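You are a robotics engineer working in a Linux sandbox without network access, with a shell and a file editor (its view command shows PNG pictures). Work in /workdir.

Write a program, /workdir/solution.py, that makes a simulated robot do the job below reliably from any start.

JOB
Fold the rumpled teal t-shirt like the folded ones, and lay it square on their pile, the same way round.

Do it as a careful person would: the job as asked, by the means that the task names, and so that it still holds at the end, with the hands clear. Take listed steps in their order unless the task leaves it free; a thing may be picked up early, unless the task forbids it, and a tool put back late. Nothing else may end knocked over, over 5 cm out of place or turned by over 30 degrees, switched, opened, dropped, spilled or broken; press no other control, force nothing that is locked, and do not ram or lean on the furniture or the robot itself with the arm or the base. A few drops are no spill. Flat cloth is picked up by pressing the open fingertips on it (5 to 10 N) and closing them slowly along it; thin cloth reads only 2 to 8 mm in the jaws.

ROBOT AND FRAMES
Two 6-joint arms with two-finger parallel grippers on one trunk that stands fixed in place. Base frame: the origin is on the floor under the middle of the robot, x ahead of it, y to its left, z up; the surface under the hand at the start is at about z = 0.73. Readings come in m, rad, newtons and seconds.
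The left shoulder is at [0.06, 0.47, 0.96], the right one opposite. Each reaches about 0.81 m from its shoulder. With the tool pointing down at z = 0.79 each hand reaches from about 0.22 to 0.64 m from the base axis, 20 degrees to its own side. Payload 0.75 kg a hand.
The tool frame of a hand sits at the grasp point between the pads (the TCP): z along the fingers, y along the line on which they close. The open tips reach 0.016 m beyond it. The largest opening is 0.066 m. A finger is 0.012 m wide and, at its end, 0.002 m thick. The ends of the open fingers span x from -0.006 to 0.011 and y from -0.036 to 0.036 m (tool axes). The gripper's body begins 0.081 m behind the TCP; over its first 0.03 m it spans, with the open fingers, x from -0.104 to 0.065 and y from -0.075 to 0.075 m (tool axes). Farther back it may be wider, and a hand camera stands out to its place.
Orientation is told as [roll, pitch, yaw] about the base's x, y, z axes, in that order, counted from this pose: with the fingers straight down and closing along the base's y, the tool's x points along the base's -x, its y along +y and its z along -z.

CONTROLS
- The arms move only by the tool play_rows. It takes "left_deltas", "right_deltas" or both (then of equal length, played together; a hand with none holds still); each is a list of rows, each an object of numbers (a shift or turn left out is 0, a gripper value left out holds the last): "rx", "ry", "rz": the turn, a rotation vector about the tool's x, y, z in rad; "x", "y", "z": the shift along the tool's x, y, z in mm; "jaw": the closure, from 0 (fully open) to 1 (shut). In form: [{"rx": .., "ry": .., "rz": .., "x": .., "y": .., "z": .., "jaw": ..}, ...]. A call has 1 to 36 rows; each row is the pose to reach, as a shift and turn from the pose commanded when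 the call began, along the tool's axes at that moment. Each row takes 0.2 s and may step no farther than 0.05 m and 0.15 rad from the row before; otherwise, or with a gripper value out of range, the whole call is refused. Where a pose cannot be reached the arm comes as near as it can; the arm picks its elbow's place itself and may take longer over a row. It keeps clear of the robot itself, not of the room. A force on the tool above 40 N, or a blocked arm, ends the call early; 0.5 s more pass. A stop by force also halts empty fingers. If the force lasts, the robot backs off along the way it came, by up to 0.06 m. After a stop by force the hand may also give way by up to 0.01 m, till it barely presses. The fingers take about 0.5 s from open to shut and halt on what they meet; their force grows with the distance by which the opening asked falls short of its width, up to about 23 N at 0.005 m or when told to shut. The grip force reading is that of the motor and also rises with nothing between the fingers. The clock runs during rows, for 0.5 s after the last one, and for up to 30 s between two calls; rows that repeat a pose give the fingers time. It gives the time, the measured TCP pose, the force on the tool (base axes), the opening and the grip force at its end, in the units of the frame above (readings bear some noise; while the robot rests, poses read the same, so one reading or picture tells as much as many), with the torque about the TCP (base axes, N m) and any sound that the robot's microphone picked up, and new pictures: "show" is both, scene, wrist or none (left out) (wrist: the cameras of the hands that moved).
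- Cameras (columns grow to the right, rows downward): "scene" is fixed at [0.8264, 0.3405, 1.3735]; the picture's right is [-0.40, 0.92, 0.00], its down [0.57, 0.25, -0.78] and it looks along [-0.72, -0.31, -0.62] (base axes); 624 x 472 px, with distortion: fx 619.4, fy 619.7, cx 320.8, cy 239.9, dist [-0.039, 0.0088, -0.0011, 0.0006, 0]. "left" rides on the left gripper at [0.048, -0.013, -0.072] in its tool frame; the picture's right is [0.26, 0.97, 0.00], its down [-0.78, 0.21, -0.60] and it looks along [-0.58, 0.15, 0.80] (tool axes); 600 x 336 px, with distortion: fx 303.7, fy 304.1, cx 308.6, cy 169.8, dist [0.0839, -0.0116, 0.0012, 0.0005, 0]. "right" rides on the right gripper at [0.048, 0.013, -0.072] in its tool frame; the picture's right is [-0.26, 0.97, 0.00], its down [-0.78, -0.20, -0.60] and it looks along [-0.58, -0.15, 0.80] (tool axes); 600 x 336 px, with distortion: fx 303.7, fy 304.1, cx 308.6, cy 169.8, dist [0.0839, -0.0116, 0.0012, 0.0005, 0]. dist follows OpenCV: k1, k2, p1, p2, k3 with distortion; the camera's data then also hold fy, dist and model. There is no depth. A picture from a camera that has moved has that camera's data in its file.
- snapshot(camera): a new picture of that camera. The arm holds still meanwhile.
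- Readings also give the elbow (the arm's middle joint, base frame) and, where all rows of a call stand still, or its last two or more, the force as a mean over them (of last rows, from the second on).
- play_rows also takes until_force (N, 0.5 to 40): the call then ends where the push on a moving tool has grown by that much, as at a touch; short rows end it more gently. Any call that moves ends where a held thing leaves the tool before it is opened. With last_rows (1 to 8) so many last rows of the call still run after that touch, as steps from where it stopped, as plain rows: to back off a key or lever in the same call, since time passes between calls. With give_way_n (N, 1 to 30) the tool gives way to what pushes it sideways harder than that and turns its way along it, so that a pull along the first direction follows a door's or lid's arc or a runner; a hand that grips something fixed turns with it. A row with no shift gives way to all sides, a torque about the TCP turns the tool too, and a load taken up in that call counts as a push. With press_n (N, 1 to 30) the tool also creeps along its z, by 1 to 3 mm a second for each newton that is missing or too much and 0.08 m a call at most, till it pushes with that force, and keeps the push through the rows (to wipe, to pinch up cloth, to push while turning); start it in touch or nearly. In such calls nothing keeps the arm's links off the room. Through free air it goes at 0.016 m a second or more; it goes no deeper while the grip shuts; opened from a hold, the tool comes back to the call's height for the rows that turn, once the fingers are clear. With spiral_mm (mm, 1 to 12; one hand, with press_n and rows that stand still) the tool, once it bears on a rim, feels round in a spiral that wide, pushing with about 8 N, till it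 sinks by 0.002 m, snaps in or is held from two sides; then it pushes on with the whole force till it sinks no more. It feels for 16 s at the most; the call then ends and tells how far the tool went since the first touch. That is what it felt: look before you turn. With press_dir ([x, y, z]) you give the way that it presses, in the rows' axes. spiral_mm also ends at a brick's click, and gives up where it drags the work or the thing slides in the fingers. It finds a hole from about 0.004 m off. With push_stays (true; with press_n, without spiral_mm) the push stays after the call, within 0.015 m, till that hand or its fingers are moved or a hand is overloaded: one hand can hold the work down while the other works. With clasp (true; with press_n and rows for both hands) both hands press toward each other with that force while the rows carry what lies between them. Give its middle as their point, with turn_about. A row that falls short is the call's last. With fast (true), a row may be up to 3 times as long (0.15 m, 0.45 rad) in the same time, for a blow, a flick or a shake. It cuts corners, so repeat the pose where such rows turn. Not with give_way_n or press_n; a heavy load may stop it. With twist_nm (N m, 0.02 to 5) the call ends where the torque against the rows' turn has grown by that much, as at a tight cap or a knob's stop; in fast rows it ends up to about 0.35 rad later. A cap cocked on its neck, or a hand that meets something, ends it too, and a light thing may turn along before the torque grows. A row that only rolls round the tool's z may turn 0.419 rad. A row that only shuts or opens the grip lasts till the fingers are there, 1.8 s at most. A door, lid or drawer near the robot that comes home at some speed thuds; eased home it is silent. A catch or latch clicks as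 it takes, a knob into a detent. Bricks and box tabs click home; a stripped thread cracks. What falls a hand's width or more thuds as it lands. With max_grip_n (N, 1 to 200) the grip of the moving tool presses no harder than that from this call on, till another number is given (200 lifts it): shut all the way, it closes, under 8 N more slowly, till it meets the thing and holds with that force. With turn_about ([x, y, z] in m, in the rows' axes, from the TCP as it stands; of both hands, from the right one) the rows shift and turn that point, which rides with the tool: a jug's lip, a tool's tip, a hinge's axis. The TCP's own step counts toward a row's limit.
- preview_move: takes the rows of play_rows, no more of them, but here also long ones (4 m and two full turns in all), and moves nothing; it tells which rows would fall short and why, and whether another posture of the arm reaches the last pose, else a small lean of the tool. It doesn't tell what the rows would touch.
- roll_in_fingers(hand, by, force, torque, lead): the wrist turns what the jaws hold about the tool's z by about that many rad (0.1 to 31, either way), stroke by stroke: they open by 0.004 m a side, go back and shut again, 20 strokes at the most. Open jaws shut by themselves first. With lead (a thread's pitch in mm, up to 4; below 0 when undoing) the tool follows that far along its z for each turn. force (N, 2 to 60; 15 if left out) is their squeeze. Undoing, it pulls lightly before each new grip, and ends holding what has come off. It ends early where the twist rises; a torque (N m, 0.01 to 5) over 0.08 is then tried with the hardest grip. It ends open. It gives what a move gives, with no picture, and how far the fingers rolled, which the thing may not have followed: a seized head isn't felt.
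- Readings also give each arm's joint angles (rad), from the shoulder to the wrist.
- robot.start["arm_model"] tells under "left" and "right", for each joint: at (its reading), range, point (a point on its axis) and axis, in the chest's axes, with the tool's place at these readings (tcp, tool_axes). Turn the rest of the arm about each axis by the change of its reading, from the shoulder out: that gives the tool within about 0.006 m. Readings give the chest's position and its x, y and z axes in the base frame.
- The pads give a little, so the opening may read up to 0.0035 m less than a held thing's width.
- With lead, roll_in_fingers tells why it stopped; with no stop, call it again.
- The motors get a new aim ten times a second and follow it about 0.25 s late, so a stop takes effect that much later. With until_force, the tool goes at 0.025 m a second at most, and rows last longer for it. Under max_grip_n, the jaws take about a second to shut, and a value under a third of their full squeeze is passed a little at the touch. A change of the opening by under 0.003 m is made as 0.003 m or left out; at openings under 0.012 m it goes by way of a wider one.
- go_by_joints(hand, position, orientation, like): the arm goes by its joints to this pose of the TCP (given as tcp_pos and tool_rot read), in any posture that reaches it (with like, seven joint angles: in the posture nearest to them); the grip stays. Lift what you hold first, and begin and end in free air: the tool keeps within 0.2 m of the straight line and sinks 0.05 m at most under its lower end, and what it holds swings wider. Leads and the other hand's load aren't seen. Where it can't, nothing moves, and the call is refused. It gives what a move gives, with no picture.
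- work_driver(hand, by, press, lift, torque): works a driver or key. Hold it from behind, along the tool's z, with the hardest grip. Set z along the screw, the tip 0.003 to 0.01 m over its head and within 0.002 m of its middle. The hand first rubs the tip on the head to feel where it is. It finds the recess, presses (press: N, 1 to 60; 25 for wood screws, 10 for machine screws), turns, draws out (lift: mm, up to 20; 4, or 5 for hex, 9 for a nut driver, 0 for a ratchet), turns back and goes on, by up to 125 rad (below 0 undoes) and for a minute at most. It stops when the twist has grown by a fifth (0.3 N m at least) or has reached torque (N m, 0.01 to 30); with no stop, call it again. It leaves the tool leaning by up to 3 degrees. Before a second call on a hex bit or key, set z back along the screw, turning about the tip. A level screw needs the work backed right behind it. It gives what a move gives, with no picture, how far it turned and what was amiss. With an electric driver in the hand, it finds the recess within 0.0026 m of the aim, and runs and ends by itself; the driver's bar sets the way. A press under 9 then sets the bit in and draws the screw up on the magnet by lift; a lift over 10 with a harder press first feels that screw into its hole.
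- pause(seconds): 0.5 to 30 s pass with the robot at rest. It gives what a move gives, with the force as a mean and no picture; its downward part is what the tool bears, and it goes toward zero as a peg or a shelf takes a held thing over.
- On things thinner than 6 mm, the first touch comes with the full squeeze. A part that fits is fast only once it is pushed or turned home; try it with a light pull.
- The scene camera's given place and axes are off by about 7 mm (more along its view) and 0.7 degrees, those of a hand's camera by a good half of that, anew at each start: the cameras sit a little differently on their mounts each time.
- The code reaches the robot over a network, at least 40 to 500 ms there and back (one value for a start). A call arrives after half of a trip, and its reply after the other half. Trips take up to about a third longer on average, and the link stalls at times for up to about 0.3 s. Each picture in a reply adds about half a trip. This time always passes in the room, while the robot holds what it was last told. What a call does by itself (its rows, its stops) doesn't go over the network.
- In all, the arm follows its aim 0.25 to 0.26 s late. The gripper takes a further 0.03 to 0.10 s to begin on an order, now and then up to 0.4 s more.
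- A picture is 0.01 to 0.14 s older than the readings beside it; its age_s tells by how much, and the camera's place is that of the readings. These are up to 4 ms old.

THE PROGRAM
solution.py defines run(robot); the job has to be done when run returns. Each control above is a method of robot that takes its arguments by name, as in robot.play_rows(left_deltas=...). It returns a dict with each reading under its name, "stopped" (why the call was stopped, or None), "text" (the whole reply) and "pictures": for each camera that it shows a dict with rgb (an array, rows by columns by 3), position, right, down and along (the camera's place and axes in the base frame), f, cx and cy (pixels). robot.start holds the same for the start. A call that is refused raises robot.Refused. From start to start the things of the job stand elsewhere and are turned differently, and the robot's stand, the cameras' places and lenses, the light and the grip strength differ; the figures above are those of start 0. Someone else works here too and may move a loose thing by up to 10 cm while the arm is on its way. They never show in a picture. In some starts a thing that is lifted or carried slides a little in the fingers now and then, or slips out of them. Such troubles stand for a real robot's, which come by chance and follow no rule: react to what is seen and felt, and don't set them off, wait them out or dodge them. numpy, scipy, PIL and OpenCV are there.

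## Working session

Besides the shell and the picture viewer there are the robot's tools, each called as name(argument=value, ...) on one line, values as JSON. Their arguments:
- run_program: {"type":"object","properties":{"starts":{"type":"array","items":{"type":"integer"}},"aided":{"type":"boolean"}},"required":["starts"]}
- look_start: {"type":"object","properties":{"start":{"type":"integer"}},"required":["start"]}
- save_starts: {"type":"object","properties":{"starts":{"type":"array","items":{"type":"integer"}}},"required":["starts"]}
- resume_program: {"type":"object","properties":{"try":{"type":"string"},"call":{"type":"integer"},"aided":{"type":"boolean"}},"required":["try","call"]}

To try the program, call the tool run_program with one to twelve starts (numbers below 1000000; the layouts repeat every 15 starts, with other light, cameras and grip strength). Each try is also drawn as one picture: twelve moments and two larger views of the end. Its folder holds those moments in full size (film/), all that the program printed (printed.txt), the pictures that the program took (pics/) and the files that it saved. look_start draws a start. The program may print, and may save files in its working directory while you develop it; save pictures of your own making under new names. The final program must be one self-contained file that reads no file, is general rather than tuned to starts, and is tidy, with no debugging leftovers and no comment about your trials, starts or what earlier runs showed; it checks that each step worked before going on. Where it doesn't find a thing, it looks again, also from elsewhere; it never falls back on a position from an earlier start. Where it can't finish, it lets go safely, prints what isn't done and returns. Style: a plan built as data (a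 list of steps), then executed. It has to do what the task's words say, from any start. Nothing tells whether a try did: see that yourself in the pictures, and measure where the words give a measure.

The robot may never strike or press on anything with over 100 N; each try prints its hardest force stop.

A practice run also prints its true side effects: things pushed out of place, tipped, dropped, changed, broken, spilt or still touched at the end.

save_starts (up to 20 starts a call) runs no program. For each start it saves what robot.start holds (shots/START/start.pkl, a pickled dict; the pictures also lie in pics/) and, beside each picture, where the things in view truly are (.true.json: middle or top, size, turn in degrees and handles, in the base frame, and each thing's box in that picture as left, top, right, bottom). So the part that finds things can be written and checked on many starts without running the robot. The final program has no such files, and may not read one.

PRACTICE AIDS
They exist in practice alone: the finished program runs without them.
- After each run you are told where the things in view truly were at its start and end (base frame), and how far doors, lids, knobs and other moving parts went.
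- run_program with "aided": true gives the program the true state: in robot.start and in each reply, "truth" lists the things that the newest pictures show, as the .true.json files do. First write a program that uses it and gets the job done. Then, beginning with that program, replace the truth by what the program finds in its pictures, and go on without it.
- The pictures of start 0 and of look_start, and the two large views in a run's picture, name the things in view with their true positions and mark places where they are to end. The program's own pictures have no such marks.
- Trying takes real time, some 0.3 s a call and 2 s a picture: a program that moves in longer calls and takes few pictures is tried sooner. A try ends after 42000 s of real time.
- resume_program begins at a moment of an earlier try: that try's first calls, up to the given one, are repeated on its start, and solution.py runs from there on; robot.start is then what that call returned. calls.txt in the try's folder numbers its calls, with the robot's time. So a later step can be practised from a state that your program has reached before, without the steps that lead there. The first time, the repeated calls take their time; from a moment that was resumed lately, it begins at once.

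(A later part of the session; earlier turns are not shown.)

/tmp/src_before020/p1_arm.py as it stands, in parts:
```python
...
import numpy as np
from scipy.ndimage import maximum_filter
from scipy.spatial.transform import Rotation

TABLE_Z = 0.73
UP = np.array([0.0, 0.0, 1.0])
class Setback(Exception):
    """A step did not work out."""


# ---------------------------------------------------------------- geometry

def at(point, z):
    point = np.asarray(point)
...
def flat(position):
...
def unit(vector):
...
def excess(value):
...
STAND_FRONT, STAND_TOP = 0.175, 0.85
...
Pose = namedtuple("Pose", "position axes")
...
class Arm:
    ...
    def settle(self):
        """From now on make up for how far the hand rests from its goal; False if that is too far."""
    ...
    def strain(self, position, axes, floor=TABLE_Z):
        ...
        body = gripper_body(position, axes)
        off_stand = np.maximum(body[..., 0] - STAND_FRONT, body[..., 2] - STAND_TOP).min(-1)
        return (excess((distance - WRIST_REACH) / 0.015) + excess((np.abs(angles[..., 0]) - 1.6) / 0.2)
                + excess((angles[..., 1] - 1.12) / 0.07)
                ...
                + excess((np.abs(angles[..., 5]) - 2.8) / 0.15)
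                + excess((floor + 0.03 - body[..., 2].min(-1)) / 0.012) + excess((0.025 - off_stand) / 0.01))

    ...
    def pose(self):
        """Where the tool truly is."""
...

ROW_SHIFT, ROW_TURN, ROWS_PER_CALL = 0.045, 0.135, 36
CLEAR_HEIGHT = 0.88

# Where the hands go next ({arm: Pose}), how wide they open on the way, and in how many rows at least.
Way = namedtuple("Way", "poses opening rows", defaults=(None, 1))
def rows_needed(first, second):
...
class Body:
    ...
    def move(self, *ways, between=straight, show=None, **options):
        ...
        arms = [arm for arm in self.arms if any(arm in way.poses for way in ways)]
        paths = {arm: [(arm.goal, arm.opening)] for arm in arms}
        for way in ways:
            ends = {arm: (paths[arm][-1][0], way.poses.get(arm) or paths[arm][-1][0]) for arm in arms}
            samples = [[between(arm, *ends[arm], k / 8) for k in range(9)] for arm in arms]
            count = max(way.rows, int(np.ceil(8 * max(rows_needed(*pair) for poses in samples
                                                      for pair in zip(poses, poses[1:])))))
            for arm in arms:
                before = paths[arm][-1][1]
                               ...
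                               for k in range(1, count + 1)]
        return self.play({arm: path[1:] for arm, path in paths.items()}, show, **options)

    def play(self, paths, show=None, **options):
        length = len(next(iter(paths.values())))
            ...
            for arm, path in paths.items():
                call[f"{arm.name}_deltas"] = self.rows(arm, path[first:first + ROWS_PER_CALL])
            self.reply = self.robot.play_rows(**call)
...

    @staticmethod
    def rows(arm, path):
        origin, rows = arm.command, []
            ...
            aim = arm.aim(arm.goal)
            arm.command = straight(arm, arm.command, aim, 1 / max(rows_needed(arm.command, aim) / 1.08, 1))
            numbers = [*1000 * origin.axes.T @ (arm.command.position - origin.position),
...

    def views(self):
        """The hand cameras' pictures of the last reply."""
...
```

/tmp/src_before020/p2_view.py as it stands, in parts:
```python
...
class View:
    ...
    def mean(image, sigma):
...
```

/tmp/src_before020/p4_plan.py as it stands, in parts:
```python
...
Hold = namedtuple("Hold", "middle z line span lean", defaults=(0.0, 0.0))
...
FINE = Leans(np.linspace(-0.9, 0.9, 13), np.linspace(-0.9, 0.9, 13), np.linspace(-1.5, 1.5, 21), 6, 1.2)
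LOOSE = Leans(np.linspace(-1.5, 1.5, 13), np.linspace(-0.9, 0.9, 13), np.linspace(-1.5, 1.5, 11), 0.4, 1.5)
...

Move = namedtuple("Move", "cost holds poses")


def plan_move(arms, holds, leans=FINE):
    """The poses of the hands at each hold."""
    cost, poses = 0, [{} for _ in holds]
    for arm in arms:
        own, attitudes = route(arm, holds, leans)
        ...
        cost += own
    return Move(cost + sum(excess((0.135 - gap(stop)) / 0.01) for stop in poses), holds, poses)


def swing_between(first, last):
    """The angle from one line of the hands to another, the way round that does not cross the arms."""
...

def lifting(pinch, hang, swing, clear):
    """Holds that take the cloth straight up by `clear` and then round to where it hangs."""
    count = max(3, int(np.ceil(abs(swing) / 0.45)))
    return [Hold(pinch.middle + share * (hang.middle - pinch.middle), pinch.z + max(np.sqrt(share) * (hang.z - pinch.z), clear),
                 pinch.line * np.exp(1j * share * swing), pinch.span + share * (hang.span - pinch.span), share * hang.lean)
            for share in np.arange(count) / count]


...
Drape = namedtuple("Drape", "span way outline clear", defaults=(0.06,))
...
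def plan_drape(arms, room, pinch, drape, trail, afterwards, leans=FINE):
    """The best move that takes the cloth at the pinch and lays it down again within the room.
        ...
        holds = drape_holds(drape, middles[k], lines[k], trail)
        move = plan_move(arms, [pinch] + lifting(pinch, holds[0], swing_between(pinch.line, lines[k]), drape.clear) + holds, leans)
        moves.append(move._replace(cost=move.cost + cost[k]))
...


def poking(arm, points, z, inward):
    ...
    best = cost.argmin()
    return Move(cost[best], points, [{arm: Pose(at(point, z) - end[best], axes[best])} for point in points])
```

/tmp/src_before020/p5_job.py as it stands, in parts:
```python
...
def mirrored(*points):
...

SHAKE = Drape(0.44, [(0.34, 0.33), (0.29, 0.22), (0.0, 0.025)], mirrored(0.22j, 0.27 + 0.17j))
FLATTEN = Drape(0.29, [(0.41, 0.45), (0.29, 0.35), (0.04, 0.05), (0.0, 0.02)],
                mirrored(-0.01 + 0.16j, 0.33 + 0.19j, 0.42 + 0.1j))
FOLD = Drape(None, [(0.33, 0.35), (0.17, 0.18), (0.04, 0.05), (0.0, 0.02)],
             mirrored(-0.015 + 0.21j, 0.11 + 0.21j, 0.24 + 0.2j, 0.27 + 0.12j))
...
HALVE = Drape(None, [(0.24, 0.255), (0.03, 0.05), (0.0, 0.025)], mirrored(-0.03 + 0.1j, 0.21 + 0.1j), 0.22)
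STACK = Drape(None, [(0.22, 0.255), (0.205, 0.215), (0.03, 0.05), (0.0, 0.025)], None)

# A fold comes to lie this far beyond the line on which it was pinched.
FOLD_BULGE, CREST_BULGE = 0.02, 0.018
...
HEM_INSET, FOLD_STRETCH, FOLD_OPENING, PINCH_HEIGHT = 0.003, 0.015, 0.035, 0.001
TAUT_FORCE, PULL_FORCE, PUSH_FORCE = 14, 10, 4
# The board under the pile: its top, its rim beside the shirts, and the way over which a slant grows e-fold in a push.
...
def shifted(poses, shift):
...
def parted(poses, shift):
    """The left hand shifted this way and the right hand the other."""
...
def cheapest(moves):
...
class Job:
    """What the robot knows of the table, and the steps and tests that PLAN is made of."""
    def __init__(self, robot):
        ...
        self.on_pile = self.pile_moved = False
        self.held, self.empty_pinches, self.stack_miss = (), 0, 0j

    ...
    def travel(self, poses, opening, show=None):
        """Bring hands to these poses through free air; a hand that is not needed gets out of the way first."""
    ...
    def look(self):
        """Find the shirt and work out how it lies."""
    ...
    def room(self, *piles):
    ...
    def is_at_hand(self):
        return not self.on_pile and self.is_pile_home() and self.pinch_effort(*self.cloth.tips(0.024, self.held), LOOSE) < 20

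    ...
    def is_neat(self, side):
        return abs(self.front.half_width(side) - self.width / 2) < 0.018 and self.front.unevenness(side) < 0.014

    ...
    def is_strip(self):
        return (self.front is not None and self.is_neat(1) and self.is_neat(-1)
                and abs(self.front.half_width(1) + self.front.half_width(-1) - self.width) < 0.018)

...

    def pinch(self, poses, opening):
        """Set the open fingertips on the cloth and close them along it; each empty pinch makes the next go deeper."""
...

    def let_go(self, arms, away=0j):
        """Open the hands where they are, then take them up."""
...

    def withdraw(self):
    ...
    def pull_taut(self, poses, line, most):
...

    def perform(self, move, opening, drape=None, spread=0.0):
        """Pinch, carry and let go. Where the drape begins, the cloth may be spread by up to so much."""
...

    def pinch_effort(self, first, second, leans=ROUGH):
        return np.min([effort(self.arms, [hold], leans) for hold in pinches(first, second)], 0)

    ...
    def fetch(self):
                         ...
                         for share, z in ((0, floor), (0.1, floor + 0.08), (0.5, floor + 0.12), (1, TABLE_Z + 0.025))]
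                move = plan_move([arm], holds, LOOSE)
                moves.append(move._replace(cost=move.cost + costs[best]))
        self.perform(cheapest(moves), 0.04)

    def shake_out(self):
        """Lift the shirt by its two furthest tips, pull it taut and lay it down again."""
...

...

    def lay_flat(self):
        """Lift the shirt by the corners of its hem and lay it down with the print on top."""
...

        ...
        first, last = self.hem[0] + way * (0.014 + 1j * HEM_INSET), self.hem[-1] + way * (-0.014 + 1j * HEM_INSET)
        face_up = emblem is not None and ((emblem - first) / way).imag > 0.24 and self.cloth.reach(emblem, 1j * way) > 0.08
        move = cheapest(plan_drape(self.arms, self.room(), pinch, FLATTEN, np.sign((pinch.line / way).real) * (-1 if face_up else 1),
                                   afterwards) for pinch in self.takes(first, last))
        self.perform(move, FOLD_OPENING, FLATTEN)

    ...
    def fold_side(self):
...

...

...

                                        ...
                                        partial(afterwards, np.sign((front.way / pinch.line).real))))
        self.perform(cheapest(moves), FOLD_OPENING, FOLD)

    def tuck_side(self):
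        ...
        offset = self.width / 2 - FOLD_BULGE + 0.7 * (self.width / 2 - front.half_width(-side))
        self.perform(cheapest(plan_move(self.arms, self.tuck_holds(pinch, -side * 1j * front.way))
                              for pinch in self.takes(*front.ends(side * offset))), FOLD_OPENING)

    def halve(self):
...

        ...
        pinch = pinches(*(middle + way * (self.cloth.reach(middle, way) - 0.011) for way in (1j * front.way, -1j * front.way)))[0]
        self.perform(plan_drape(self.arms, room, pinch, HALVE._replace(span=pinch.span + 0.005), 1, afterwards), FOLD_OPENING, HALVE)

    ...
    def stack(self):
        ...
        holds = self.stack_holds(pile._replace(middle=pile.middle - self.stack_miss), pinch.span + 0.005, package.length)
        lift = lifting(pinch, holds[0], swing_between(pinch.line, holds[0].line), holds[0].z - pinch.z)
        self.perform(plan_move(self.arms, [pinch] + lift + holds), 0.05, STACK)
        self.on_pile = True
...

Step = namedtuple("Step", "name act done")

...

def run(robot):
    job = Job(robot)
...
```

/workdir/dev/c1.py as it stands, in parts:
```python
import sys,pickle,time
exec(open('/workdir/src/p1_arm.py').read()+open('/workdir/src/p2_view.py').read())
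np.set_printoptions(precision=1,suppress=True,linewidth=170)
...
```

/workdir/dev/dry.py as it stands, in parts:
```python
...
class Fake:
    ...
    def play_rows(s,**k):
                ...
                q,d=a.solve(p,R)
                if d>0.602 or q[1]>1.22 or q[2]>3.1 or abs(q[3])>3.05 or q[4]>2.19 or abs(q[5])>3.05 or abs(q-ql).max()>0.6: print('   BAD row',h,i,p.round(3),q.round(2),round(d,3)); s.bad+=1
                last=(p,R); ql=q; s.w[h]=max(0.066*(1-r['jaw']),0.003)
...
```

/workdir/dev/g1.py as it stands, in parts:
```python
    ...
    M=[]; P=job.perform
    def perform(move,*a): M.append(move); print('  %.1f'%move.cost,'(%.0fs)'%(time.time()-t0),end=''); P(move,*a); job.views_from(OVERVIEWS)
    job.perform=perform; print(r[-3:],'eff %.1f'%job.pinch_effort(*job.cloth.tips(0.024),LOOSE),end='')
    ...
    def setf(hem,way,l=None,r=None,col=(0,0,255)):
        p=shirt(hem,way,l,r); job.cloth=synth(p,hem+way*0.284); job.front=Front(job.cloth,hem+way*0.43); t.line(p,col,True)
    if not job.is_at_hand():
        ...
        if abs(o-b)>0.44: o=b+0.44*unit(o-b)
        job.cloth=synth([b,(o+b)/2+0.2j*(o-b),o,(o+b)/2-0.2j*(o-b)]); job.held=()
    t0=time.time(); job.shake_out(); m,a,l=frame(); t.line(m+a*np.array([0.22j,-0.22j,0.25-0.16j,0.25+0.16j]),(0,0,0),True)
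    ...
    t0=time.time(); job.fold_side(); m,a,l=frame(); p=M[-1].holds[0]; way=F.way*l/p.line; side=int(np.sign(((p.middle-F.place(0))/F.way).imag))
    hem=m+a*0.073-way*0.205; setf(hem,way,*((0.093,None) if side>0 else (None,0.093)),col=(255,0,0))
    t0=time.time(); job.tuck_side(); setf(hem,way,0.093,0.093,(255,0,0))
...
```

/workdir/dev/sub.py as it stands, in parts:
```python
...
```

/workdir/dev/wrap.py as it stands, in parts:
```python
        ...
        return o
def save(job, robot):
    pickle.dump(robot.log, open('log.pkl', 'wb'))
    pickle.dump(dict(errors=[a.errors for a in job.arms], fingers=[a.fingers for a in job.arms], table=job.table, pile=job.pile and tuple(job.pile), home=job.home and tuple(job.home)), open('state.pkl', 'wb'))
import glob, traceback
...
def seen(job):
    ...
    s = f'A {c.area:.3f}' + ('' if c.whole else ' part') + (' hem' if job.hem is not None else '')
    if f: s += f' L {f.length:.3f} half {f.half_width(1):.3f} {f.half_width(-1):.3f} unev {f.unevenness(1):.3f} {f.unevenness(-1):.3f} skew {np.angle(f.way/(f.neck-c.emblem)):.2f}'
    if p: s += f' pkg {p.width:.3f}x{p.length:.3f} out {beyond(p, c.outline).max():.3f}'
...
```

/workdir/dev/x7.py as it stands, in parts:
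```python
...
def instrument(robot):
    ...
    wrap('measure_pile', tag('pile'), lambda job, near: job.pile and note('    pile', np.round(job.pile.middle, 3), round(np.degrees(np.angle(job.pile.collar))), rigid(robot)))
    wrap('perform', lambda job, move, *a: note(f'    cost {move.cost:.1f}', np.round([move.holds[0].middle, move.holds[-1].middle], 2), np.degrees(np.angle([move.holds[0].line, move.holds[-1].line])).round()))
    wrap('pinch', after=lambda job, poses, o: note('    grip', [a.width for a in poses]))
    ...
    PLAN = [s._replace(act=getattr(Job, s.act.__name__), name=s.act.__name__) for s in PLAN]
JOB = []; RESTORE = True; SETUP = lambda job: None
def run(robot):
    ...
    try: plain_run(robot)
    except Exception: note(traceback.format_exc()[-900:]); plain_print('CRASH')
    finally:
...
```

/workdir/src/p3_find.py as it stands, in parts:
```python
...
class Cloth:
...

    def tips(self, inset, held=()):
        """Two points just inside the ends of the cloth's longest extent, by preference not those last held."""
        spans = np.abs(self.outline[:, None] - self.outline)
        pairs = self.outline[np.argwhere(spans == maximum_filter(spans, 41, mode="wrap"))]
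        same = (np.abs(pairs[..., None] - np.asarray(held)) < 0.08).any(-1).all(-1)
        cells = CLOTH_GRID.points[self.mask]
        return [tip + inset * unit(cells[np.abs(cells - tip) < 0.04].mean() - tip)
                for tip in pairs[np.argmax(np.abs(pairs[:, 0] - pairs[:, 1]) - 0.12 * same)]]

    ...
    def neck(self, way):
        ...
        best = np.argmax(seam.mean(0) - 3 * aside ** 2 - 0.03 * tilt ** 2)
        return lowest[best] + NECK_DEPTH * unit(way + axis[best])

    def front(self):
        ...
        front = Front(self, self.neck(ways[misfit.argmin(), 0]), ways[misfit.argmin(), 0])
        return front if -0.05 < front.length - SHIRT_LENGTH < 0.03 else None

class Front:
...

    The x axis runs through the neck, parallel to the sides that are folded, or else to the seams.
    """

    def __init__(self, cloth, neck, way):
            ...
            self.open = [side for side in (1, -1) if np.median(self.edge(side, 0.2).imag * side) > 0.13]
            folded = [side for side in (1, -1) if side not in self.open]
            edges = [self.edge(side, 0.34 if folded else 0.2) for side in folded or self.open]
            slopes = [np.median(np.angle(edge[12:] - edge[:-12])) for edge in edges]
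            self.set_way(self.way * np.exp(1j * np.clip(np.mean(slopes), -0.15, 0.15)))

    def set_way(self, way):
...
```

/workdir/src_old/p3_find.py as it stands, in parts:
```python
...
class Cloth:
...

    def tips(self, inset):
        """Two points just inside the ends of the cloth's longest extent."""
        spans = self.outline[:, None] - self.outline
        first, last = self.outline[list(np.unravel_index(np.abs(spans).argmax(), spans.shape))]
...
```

View /workdir/viz/a.png

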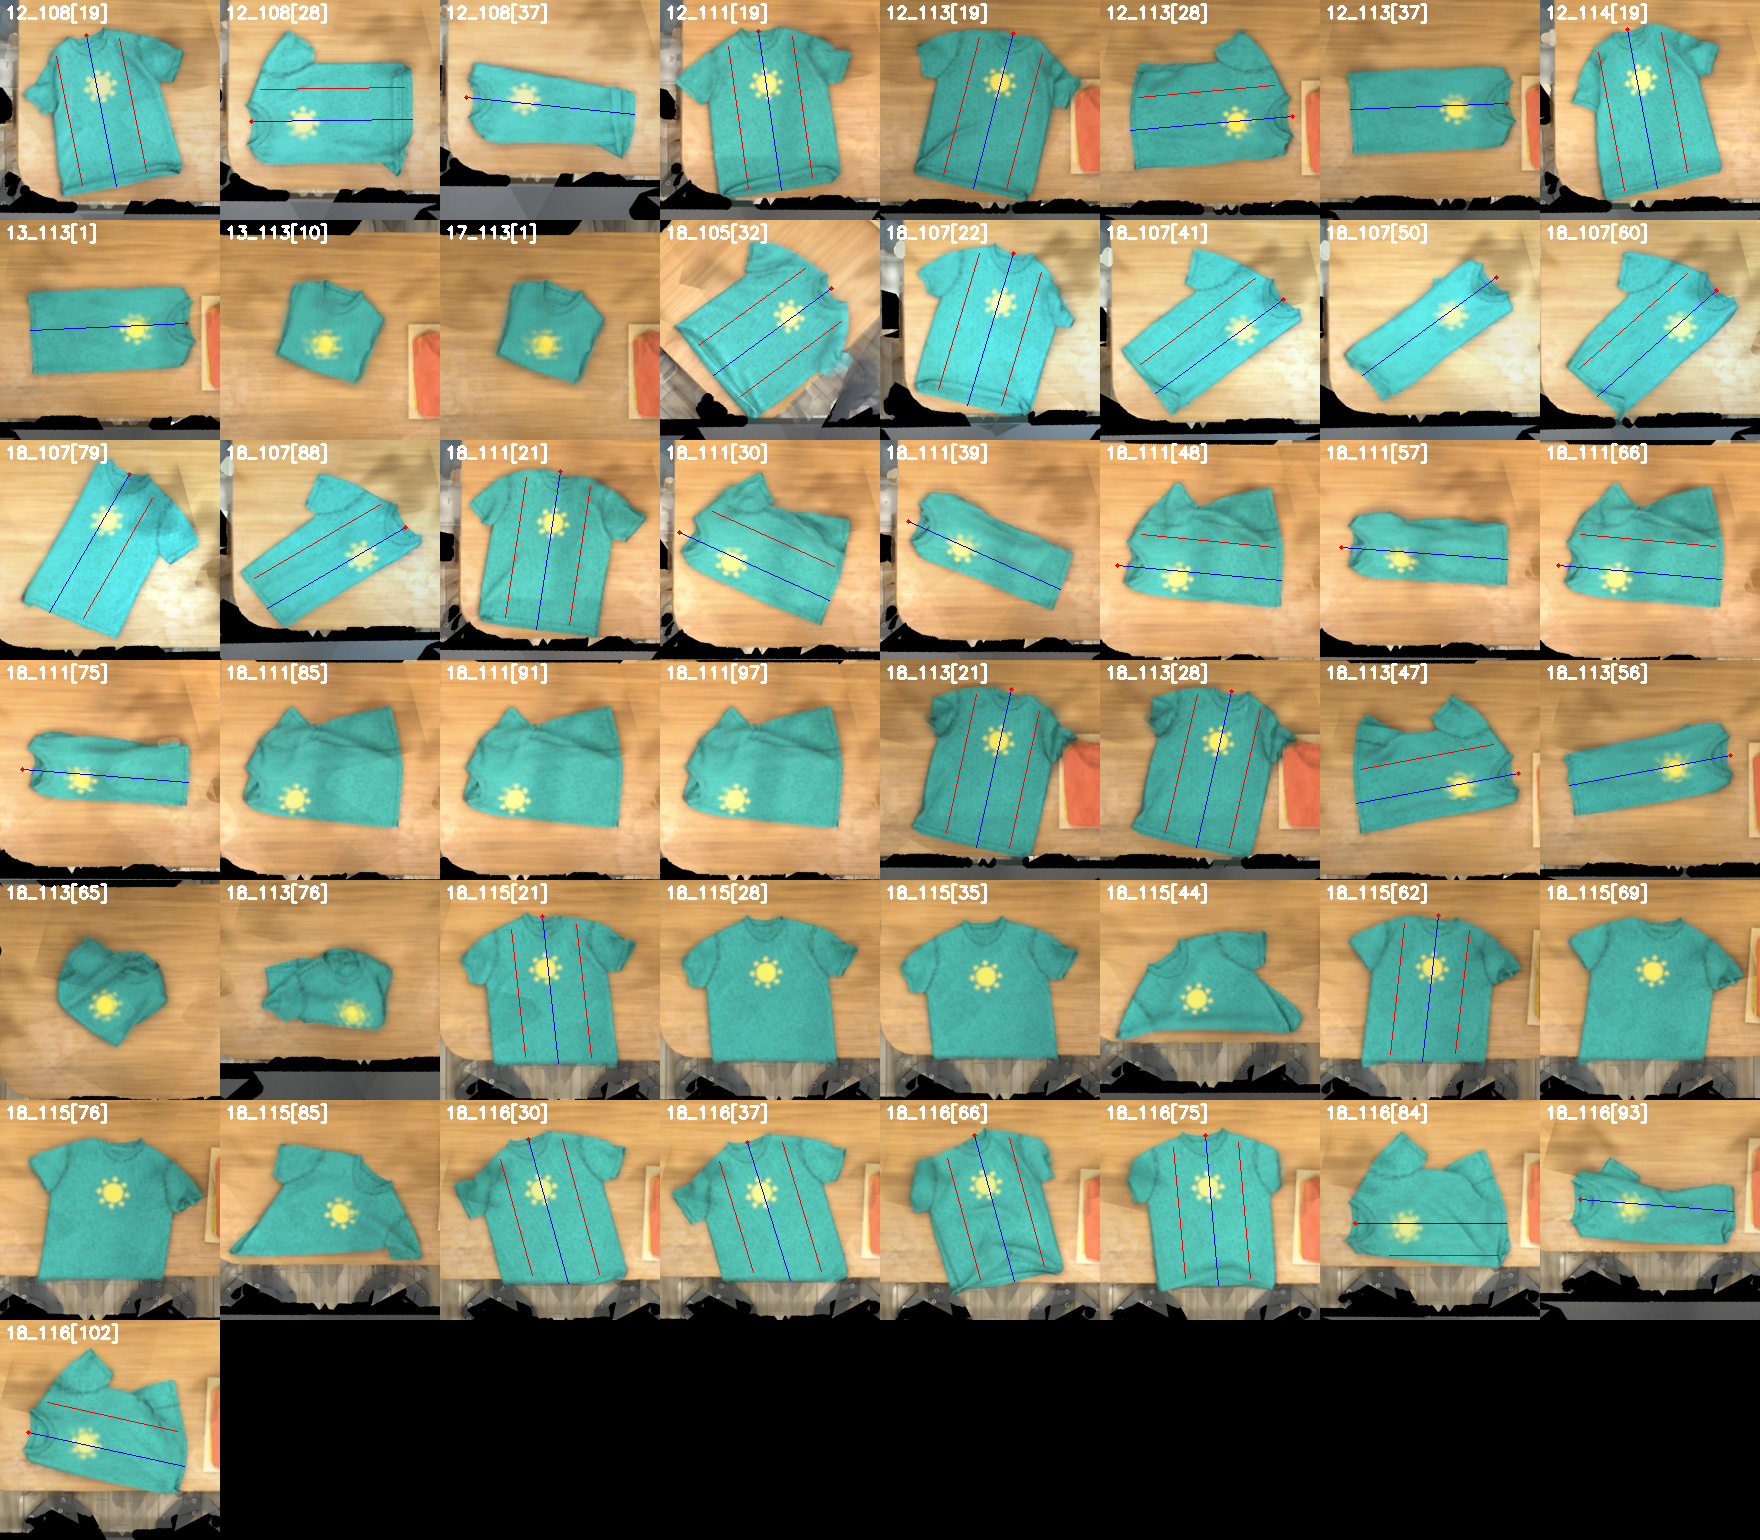

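```bash
cd /workdir; cat > /tmp/e.py <<'E'
exec(open('/workdir/dev/sub.py').read())
sub('p3_find.py',[
('''        return lowest[best] + NECK_DEPTH * unit(way + axis[best])
''','''        return lowest[best] + way * self.reach(lowest[best] + 1j * way * np.linspace(-0.065, 0.065, 27), way, 0.075).max()
'''),
('''    The x axis runs through the neck, parallel to the sides that are folded, or else to the seams.
''','''    The x axis runs through the neck, parallel to the sides that are folded, or else from the middle of the hem.
'''),
('''            folded = [side for side in (1, -1) if side not in self.open]
            edges = [self.edge(side, 0.34 if folded else 0.2) for side in folded or self.open]
            slopes = [np.median(np.angle(edge[12:] - edge[:-12])) for edge in edges]
            self.set_way(self.way * np.exp(1j * np.clip(np.mean(slopes), -0.15, 0.15)))
''','''            folds = [self.edge(side, 0.34) for side in (1, -1) if side not in self.open]
            slant = (np.mean([np.median(np.angle(fold[12:] - fold[:-12])) for fold in folds]) if folds
                     else np.median(np.angle(self.length - (self.edge(1, 0.14) + self.edge(-1, 0.14)) / 2)))
            self.set_way(self.way * np.exp(1j * np.clip(slant, -0.15, 0.15)))
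'''),
('if -0.05 < front.length - SHIRT_LENGTH < 0.03','if -0.06 < front.length - SHIRT_LENGTH < 0.03'),
('''    def tips(self, inset, held=()):
        """Two points just inside the ends of the cloth's longest extent, by preference not those last held."""
''','''    def tips(self, inset):
        """Two points just inside the ends of the cloth's longest extent."""
'''),
('''        pairs = self.outline[np.argwhere(spans == maximum_filter(spans, 41, mode="wrap"))]
        same = (np.abs(pairs[..., None] - np.asarray(held)) < 0.08).any(-1).all(-1)
''',''),
('for tip in pairs[np.argmax(np.abs(pairs[:, 0] - pairs[:, 1]) - 0.12 * same)]]','for tip in self.outline[list(np.unravel_index(spans.argmax(), spans.shape))]]'),
])
sub('p1_arm.py',[
('from scipy.ndimage import maximum_filter\n',''),
('''    """A step did not work out."""
''','''    """A step did not work out."""


class OutOfReach(Setback):
    """A step cannot be done where the shirt lies now."""
'''),
('''        off_stand = np.maximum(body[..., 0] - STAND_FRONT, body[..., 2] - STAND_TOP).min(-1)
''','''        off_stand = np.minimum(np.maximum(body[..., 0] - STAND_FRONT, body[..., 2] - STAND_TOP).min(-1),
                               np.maximum(position[..., 0] - STAND_FRONT - 0.01, position[..., 2] - STAND_TOP))
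'''),
('excess((0.025 - off_stand) / 0.01))','excess((0.037 - off_stand) / 0.01))'),
('CLEAR_HEIGHT = 0.88\n',''),
('ROW_SHIFT, ROW_TURN, ROWS_PER_CALL = 0.045, 0.135, 36','ROW_SHIFT, ROW_TURN, ROWS_PER_CALL, FAST_PACE = 0.045, 0.135, 36, 3'),
('''        paths = {arm: [(arm.goal, arm.opening)] for arm in arms}
''','''        paths = {arm: [(arm.goal, arm.opening)] for arm in arms}
        pace = FAST_PACE if options.get("fast") else 1
'''),
('''            count = max(way.rows, int(np.ceil(8 * max(rows_needed(*pair) for poses in samples
                                                      for pair in zip(poses, poses[1:])))))
''','''            count = max(way.rows, int(np.ceil(8 / pace * max(rows_needed(*pair) for poses in samples
                                                             for pair in zip(poses, poses[1:])))))
'''),
('for arm, path in paths.items()}, show, **options)','for arm, path in paths.items()}, pace, show, **options)'),
('def play(self, paths, show=None, **options):','def play(self, paths, pace, show, **options):'),
('self.rows(arm, path[first:first + ROWS_PER_CALL])','self.rows(arm, path[first:first + ROWS_PER_CALL], pace)'),
('def rows(arm, path):','def rows(arm, path, pace):'),
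('/ 1.08, 1))','/ (1.08 * pace), 1))'),
])
sub('p4_plan.py',[
('''Move = namedtuple("Move", "cost holds poses")


def plan_move(arms, holds, leans=FINE):
    """The poses of the hands at each hold."""
    cost, poses = 0, [{} for _ in holds]
''','''# The poses of the hands at each hold, and the number of the hold at which the cloth hangs before it is laid down.
Move = namedtuple("Move", "cost holds poses hang")


def plan_move(arms, lift, lay, leans=FINE):
    holds = lift + lay
    cost, poses = 0, [{} for _ in holds]
'''),
('for stop in poses), holds, poses)','for stop in poses), holds, poses, len(lift))'),
('[pinch] + lifting(pinch, holds[0], swing_between(pinch.line, lines[k]), drape.clear) + holds, leans)','lifting(pinch, holds[0], drape.clear), holds, leans)'),
('''def lifting(pinch, hang, swing, clear):
    """Holds that take the cloth straight up by `clear` and then round to where it hangs."""
    count = max(3, int(np.ceil(abs(swing) / 0.45)))
    return [Hold(pinch.middle + share * (hang.middle - pinch.middle), pinch.z + max(np.sqrt(share) * (hang.z - pinch.z), clear),
                 pinch.line * np.exp(1j * share * swing), pinch.span + share * (hang.span - pinch.span), share * hang.lean)
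            for share in np.arange(count) / count]
''','''def lifting(pinch, hang, clear):
    """Holds that take the cloth from the pinch straight up by `clear` and then round to where it hangs."""
    swing = swing_between(pinch.line, hang.line)
    count = max(3, int(np.ceil(abs(swing) / 0.45)))
    return [pinch] + [Hold(pinch.middle + share * (hang.middle - pinch.middle),
                           pinch.z + max(np.sqrt(share) * (hang.z - pinch.z), clear), pinch.line * np.exp(1j * share * swing),
                           pinch.span + share * (hang.span - pinch.span), share * hang.lean)
                      for share in np.arange(count) / count]
'''),
('''Pose(at(point, z) - end[best], axes[best])} for point in points])''','''Pose(at(point, z) - end[best], axes[best])} for point in points], 0)'''),
])
s=open('/workdir/src/p5_job.py').read()
def cut(a,b,new):
    global s
    i=s.index(a); j=s.index(b,i); s=s[:i]+new+s[j:]
cut('SHAKE = Drape','FOLD = Drape','''STRING = Drape(0.0, [(0.5, 0.53), (0.36, 0.39), (0.04, 0.06), (0.0, 0.025)], mirrored(0.02j, 0.25 + 0.07j, 0.48 + 0.03j))
SHAKE = Drape(0.44, [(0.34, 0.33), (0.29, 0.22), (0.0, 0.025)], mirrored(0.22j, 0.27 + 0.17j))
FLATTEN = Drape(0.29, [(0.16, 0.48), (0.36, 0.47), (0.36, 0.47), (0.33, 0.35), (0.04, 0.05), (0.0, 0.02)],
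                mirrored(-0.025 + 0.16j, 0.33 + 0.19j, 0.44 + 0.1j))
# The rows for each leg of FLATTEN: it swings the shirt out beyond the hands' reach before it is drawn flat.
FLING = (2, 2, 1, 9, 2)
''')
cut('# A fold comes','TAUT_FORCE,','''# How cloth is pinched: the opening, how far below the surface the fingertips are sent, and the least
# that the jaws read when they hold enough layers.
Grip = namedtuple("Grip", "opening depth thickness")
TIP_GRIP, HEM_GRIP = Grip(0.04, -0.001, 0.001), Grip(0.035, 0.004, 0.001)
FOLD_GRIP, HALF_GRIP, STACK_GRIP = Grip(0.046, 0.008, 0.0024), Grip(0.055, 0.008, 0.003), Grip(0.05, 0.006, 0.003)

# A fold comes to lie this far beyond the line on which it was pinched.
FOLD_BULGE, CREST_BULGE = 0.008, 0.018
# The rounded edges of a shirt on the pile make it look this much smaller all round.
ROUNDING = 0.006
HEM_INSET, FOLD_STRETCH, LONGEST_SPAN, MOST_EFFORT = 0.001, 0.015, 0.5, 60
''')
cut('    def pinch(self','    def let_go','''    def pinch(self, poses, grip):
        """Press the open fingertips on the cloth and close them along it; a hand that gets too little goes deeper."""
        body = self.body
        poses = {arm: Pose(pose.position + 0.008 * abs(pose.axes[2, 0]) * UP, pose.axes) for arm, pose in poses.items()}
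        self.travel(shifted(poses, 0.14 * UP), grip.opening)
        if body.move(Way(shifted(poses, 0.035 * UP), rows=4), show="wrist") or not all([arm.settle() for arm in poses]):
            raise Setback("the hands cannot get at the shirt")
        if self.cloth.has_moved(body.views()):
            raise Setback("the shirt has been moved")
        lacking = poses
        for depth in grip.depth + np.array([0.0, 0.004, 0.008]):
            down = shifted(lacking, -depth * UP)
            if body.move(Way(shifted(lacking, 0.008 * UP), grip.opening), Way(down, rows=2), Way(down), Way(down, 0.0)):
                body.move(Way({arm: arm.goal for arm in lacking}, 0.0))
            lacking = {arm: pose for arm, pose in lacking.items() if not grip.thickness <= arm.width < 0.02}
            if not lacking:
                return
        if not all(0.001 <= arm.width < 0.02 for arm in lacking):
            raise Setback("a pinch came up empty")

''')
cut('    def perform(self','    def pinch_effort','''    def perform(self, move, grip, spread=0.0, fling=None):
        """Pinch, lift, lay down and let go. While it hangs, the cloth may be spread by up to so much."""
        if move.cost > MOST_EFFORT:
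            raise OutOfReach("the hands cannot do that from here")
        self.pinch(move.poses[0], grip)
        poses, last = move.poses, move.holds[-1]
        stopped = self.body.move(*map(Way, poses[1:move.hang + 1]))
        if spread > 0.03 and not stopped:
            gained = self.pull_taut(poses[move.hang], last.line, spread / 2)
            poses = [parted(stop, gained) for stop in poses]
        if fling and not stopped:
            stopped = self.body.move(*(Way(stop, rows=rows) for stop, rows in zip(poses[move.hang + 1:], fling)), fast=True)
        else:
            stopped = self.body.move(*map(Way, poses[move.hang + (not stopped):]))
        if stopped:
            self.body.move(Way(poses[-1]))
        self.let_go(poses[0], 0.015 * unit(last.middle - move.holds[-2].middle))

''')
cut('    def shake_out','    def lay_flat','''    def string_out(self):
        """Hang the shirt by one end and lay it out in a line, then by the end that hung lowest."""
        def afterwards(place):
            return self.pinch_effort(place(0.02), place(0.46))

        held = self.cloth.middle
        for again in (False, True):
            if again:
                self.look()
            tip = max(self.cloth.tips(0.018), key=lambda tip: abs(tip - held))
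            arm = min(self.arms, key=lambda arm: abs(tip - flat(arm.shoulder)))
            move = cheapest(plan_drape([arm], self.room(), Hold(tip, TABLE_Z, 1j), STRING, trail, afterwards, LOOSE) for trail in (1, -1))
            self.perform(move, TIP_GRIP)
            held = move.holds[-1].middle
        self.widest = LONGEST_SPAN

    def shake_out(self):
        """Lift the shirt by its two furthest tips, pull it taut and lay it down again."""
        def afterwards(place):
            return self.pinch_effort(place(0.25 + 0.145j), place(0.25 - 0.145j))

        tips = self.cloth.tips(0.024)
        drape = SHAKE._replace(span=max(abs(tips[0] - tips[1]), 0.28))
        move = cheapest(plan_drape(self.arms, self.room(), pinch, drape, 1, afterwards, LOOSE) for pinch in self.takes(*tips, LOOSE))
        self.perform(move, TIP_GRIP, self.widest - drape.span)

''')
cut('Step = namedtuple','def run(robot)','''# A step is skipped when its result, or that of a later one, shows. It is given up for an earlier one after so many tries.
Step = namedtuple("Step", "name act done tries")

PLAN = [
    Step("bring the shirt within reach of both hands", Job.fetch, Job.is_at_hand, np.inf),
    Step("string it out if shaking did not help", Job.string_out, Job.is_at_hand, 3),
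    Step("shake it out until its hem shows", Job.shake_out, Job.shows_hem, 1),
    Step("lay it flat and face up", Job.lay_flat, Job.lies_face_up, 3),
    Step("fold one side under", Job.fold_side, Job.has_one_fold, 3),
    Step("tuck the other side under", Job.tuck_side, Job.is_strip, 2),
    Step("fold it in half", Job.halve, Job.is_folded, 2),
    Step("draw the pile within reach of both hands", Job.draw_pile, Job.is_ready_to_stack, np.inf),
    Step("lay the shirt square on the pile", Job.stack, Job.is_stacked, 4),
    Step("slide the pile back to its place", Job.return_pile, Job.is_done, np.inf),
]
MOST_STEPS = 36


def execute(job, plan):
    """Look, then take the step after the furthest one whose result shows; returns the steps that are left."""
    left, tries = plan, np.zeros(len(plan))
    for _ in range(MOST_STEPS):
        try:
            job.look()
            ready = [0] + [k + 1 for k, step in enumerate(plan) if step.done(job)]
            left = plan[ready[-1]:]
            if not left:
                break
            number = max(k for k in ready if tries[k] < plan[k].tries)
            print(plan[number].name)
            plan[number].act(job)
            tries[number] += 1
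            tries[number + 1:] = 0
        except (Setback, job.body.robot.Refused) as setback:
            print(f"  setback: {setback}")
            job.withdraw()
    return left


''')
open('/workdir/src/p5_job.py','w').write(s)
sub('p5_job.py',[
('self.held, self.empty_pinches, self.stack_miss = (), 0, 0j','self.widest, self.stack_miss = SHAKE.span, 0j'),
('self.cloth.tips(0.024, self.held), LOOSE) < 20','self.cloth.tips(0.024), LOOSE) < 20'),
('move = plan_move([arm], holds, LOOSE)','move = plan_move([arm], holds[:2], holds[2:], LOOSE)'),
('self.perform(cheapest(moves), 0.04)','self.perform(cheapest(moves), TIP_GRIP)'),
('.imag > 0.24 and','.imag > 0.18 and'),
('self.perform(move, FOLD_OPENING, FLATTEN)','self.perform(move, HEM_GRIP, fling=FLING)'),
('self.perform(cheapest(moves), FOLD_OPENING, FOLD)','self.perform(cheapest(moves), FOLD_GRIP)'),
('''        self.perform(cheapest(plan_move(self.arms, self.tuck_holds(pinch, -side * 1j * front.way))
                              for pinch in self.takes(*front.ends(side * offset))), FOLD_OPENING)''',
'''        ways = [self.tuck_holds(pinch, -side * 1j * front.way) for pinch in self.takes(*front.ends(side * offset))]
        self.perform(cheapest(plan_move(self.arms, holds[:2], holds[2:]) for holds in ways), FOLD_GRIP)'''),
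('afterwards), FOLD_OPENING, HALVE)','afterwards), HALF_GRIP)'),
('''        lift = lifting(pinch, holds[0], swing_between(pinch.line, holds[0].line), holds[0].z - pinch.z)
        self.perform(plan_move(self.arms, [pinch] + lift + holds), 0.05, STACK)''','''        self.perform(plan_move(self.arms, lifting(pinch, holds[0], holds[0].z - pinch.z), holds), STACK_GRIP)'''),
('- self.width / 2) < 0.018 and self.front.unevenness(side) < 0.014','- self.width / 2) < 0.02 and self.front.unevenness(side) < 0.016'),
('self.front.half_width(-1) - self.width) < 0.018','self.front.half_width(-1) - self.width - 0.003) < 0.021'),
])
E
python /tmp/e.py; python dev/f16.py 012,018_107,018_113,018_115,018_116,018_105 | head -50
```

```text
012_108[19] L 0.416 open [1, -1] half 0.159 0.159 unev 0.034 0.078 emb -0.004 truth (-0.014+0.003j)
012_108[28] L 0.445 open [-1] half 0.122 0.144 unev 0.032 0.084 emb 0.015 truth (-0.018+0.021j)
012_108[37] L 0.448 open [] half 0.101 0.072 unev 0.017 0.019 emb -0.008 truth (-0.019+0.005j)
012_111[19] L 0.437 open [1, -1] half 0.162 0.163 unev 0.074 0.066 emb -0.000 truth (-0.008-0j)
012_113[19] L 0.428 open [1, -1] half 0.160 0.157 unev 0.078 0.043 emb 0.003 truth (-0.008+0.003j)
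012_113[28] L 0.429 open [1] half 0.168 0.104 unev 0.070 0.004 emb -0.001 truth (-0.013+0j)
012_113[37] L 0.432 open [] half 0.099 0.118 unev 0.002 0.001 emb -0.010 truth (-0.011+0.001j)
012_114[19] L 0.427 open [1, -1] half 0.155 0.157 unev 0.028 0.066 emb -0.005 truth (-0.006-0.012j)
018_105[32] L 0.402 open [1, -1] half 0.162 0.161 unev 0.059 0.022 emb 0.007 truth (-0.027-0.004j)
018_107[22] L 0.432 open [1, -1] half 0.159 0.159 unev 0.069 0.039 emb -0.002 truth (-0.009-0.002j)
018_107[41] L 0.437 open [1] half 0.158 0.068 unev 0.087 0.004 emb 0.002 truth (-0.012+0.004j)
018_107[50] L 0.436 open [] half 0.077 0.091 unev 0.015 0.005 emb -0.010 truth (-0.011-0.003j)
018_107[60] L 0.441 open [1] half 0.143 0.083 unev 0.090 0.014 emb -0.007 truth (-0.012+0j)
018_107[79] L 0.440 open [-1] half 0.083 0.180 unev 0.006 0.067 emb -0.009 truth (-0.011+0.003j)
018_107[88] L 0.444 open [1] half 0.149 0.055 unev 0.091 0.001 emb 0.000 truth (-0.014+0.014j)
018_113[21] L 0.424 open [1, -1] half 0.160 0.157 unev 0.035 0.031 emb 0.002 truth (-0.009+0.006j)
018_113[28] L 0.432 open [1, -1] half 0.161 0.157 unev 0.035 0.030 emb 0.003 truth (-0.017+0.008j)
018_113[47] L 0.429 open [1] half 0.196 0.076 unev 0.035 0.002 emb -0.006 truth (-0.012-0.003j)
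018_113[56] L 0.438 open [] half 0.086 0.086 unev 0.013 0.003 emb -0.008 truth (-0.015-0.002j)
018_113[65]
018_113[76]
018_115[21] L 0.398 open [1, -1] half 0.163 0.165 unev 0.058 0.072 emb 0.003 truth (-0.013-0.01j)
018_115[28] L 0.382 open [1, -1] half 0.168 0.165 unev 0.060 0.068 emb 0.009 truth (-0.01+0.002j)
018_115[35] L 0.373 open [1, -1] half 0.167 0.165 unev 0.059 0.073 emb 0.006 truth (-0.016+0.001j)
018_115[44]
018_115[62] L 0.386 open [1, -1] half 0.162 0.162 unev 0.064 0.065 emb 0.002 truth (-0.016-0.002j)
018_115[69] L 0.377 open [1, -1] half 0.165 0.164 unev 0.066 0.068 emb 0.003 truth (-0.011+0.002j)
018_115[76] L 0.373 open [1, -1] half 0.164 0.163 unev 0.067 0.069 emb 0.001 truth (-0.011+0.003j)
018_115[85]
018_116[30] L 0.412 open [1, -1] half 0.166 0.164 unev 0.061 0.067 emb 0.006 truth (-0.013+0.007j)
018_116[37] L 0.400 open [1, -1] half 0.165 0.164 unev 0.070 0.068 emb 0.006 truth (-0.015+0.008j)
018_116[66] L 0.415 open [1, -1] half 0.163 0.152 unev 0.042 0.025 emb 0.004 truth (-0.021+0.036j)
018_116[75] L 0.414 open [1, -1] half 0.163 0.158 unev 0.050 0.029 emb 0.005 truth (-0.012+0.011j)
018_116[84] L 0.426 open [-1] half 0.075 0.211 unev 0.003 0.069 emb -0.011 truth (-0.011-0.012j)
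018_116[93] L 0.429 open [] half 0.100 0.053 unev 0.007 0.057 emb 0.012 truth (-0.007+0.006j)
018_116[102] L 0.434 open [-1] half 0.082 0.194 unev 0.004 0.067 emb -0.004 truth (-0.012-0.005j)
```

```bash
cd /workdir; cat > /tmp/e.py <<'E'
exec(open('/workdir/dev/sub.py').read())
s=open('/workdir/src/p5_job.py').read()
i=s.index('def execute'); j=s.index('def run(robot)')
s=s[:i]+'''def execute(job, plan):
    """Look, then take the step after the furthest one whose result shows; returns the steps that are left."""
    left, tries = plan, np.zeros(len(plan))
    for _ in range(MOST_STEPS):
        number = 0
        try:
            job.look()
            ready = [0] + [k + 1 for k, step in enumerate(plan) if step.done(job)]
            left = plan[ready[-1]:]
            if not left:
                break
            number = max((k for k in ready if tries[k] < plan[k].tries), default=0)
            print(plan[number].name)
            plan[number].act(job)
            tries[number] += 1
            tries[number + 1:] = 0
        except (Setback, job.body.robot.Refused) as setback:
            print(f"  setback: {setback}")
            tries[number] += np.inf if isinstance(setback, OutOfReach) else 0.5
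            job.withdraw()
    return left


'''+s[j:]
open('/workdir/src/p5_job.py','w').write(s)
E
python /tmp/e.py
python - <<'E'
s=open('/workdir/dev/x7.py').read()
s=s.replace("lambda job, move, *a: note(f'    cost","lambda job, move, *a, **k: note(f'    cost")
s=s.replace("        save(job, robot)\n    def made","        save(job, robot)\n        if time.time()-T0 > LIMIT*60: raise TimeoutError\n    def made")
s=s.replace("JOB = []; RESTORE","LIMIT = 100; JOB = []; RESTORE")
s=s.replace("    except Exception: note(traceback","    except TimeoutError: note('TIME')\n    except Exception: note(traceback")
open('/workdir/dev/x7.py','w').write(s)
s=open('/workdir/dev/g1.py').read()
s=s.replace("def perform(move,*a):","def perform(move,*a,**k):").replace("P(move,*a);","P(move._replace(cost=0),*a,**k);").replace("Front(job.cloth,hem+way*0.43)","Front(job.cloth,hem+way*0.43,way)").replace("; job.held=()","").replace("m+a*0.073","m+a*0.085")
open('/workdir/dev/g1.py','w').write(s)
s=open('/workdir/dev/dry.py').read()
s=s.replace("abs(q-ql).max()>0.6","abs(q-ql).max()>0.6*lim")
open('/workdir/dev/dry.py','w').write(s)
s=open('/workdir/dev/wrap.py').read()
s=s.replace("skew {np.angle(f.way/(f.neck-c.emblem)):.2f}","emb {((c.emblem-f.neck)/f.way).imag:.3f}")
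open('/workdir/dev/wrap.py','w').write(s)
E
(python dev/g1.py 105 107 109 110 111 112 > /tmp/g1a.txt 2>&1; cp viz/a.png viz/b.png) & (sleep 3; python dev/g1.py 106 113 114 115 116 > /tmp/g1b.txt 2>&1; cp viz/a.png viz/c.png); wait; cat /tmp/g1a.txt /tmp/g1b.txt
```

```text
105 eff 2.2  3.7 (2s)  12.6 (4s)  3.3 (11s)  0.4 (0s)  3.0 (3s)  station (-0.05+0.28j) 1.5  1.4 (0s)  bad 0 t 159
107 eff 0.1  0.4 (2s)  5.2 (5s)  10.4 (11s)  0.3 (0s)  5.2 (3s)  station (0.05+0.32j) 1.9  0.7 (0s)  bad 0 t 161
109 eff 1.0  2.8 (2s)  7.2 (4s)  11.5 (11s)  0.3 (0s)  14.3 (3s)  station (-0.03+0.36j) 1.0  7.2 (0s)   BAD row left 5 [ 0.389 -0.138  0.959] [-0.91  0.97  0.56 -0.69  1.07 -3.09] 0.596
  bad 1 t 157
110 eff 0.2  0.7 (2s)  3.5 (4s)  7.7 (10s)  0.4 (0s)  5.6 (3s)  station (0.03+0.32j) 1.9  0.8 (0s)  bad 0 t 163
111 eff 0.0  0.3 (2s)  3.7 (4s)  9.9 (10s)  0.4 (0s)  5.8 (3s)  station 0.32j 2.0  0.8 (0s)  bad 0 t 152
112 eff 5.2  7.1 (2s)  6.9 (4s)  9.8 (10s)  0.3 (0s)  13.3 (3s)  station (0.03+0.36j) 1.0  1.2 (0s)  bad 0 t 158
106 eff 0.4  0.7 (2s)  10.2 (4s)  8.5 (11s)  0.3 (0s)  6.0 (3s)  station (-0.05+0.2j) 1.4  0.6 (0s)  bad 0 t 151
113 eff 2.3  2.8 (2s)  5.3 (5s)  4.0 (10s)  0.3 (0s)  2.7 (3s)  station (0.03+0.12j) 1.9  0.9 (0s)  bad 0 t 161
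114 eff 0.0  0.3 (2s)  5.3 (5s)  9.7 (10s)  0.3 (0s)  6.7 (3s)  station 0.32j 1.9  0.8 (0s)  bad 0 t 161
115 eff 0.0  0.4 (2s)  33.0 (4s)  7.7 (10s)  0.2 (0s)  3.6 (3s)  station (-0.1+0.24j) 1.9  1.0 (0s)  bad 0 t 154
116 eff 91.1  4.4 (0s)  0.3 (2s)  28.5 (4s)  22.2 (10s)  0.1 (0s)  16.7 (3s)  station (-0.05+0.14j) 1.9  0.7 (0s)  bad 0 t 176
```

```bash
cd /workdir; python -c "
import cv2,numpy as np
a,b=cv2.imread('viz/b.png'),cv2.imread('viz/c.png'); 
t=[m[i*380:(i+1)*380,j*380:(j+1)*380] for m in (a,b) for i in range(m.shape[0]//380) for j in range(4)]; t=[x for x in t if x.any()]; t+=[t[0]*0]*(-len(t)%4)
cv2.imwrite('viz/a.png',np.vstack([np.hstack(t[i:i+4]) for i in range(0,len(t),4)]))"
```

```text
(no output)
```

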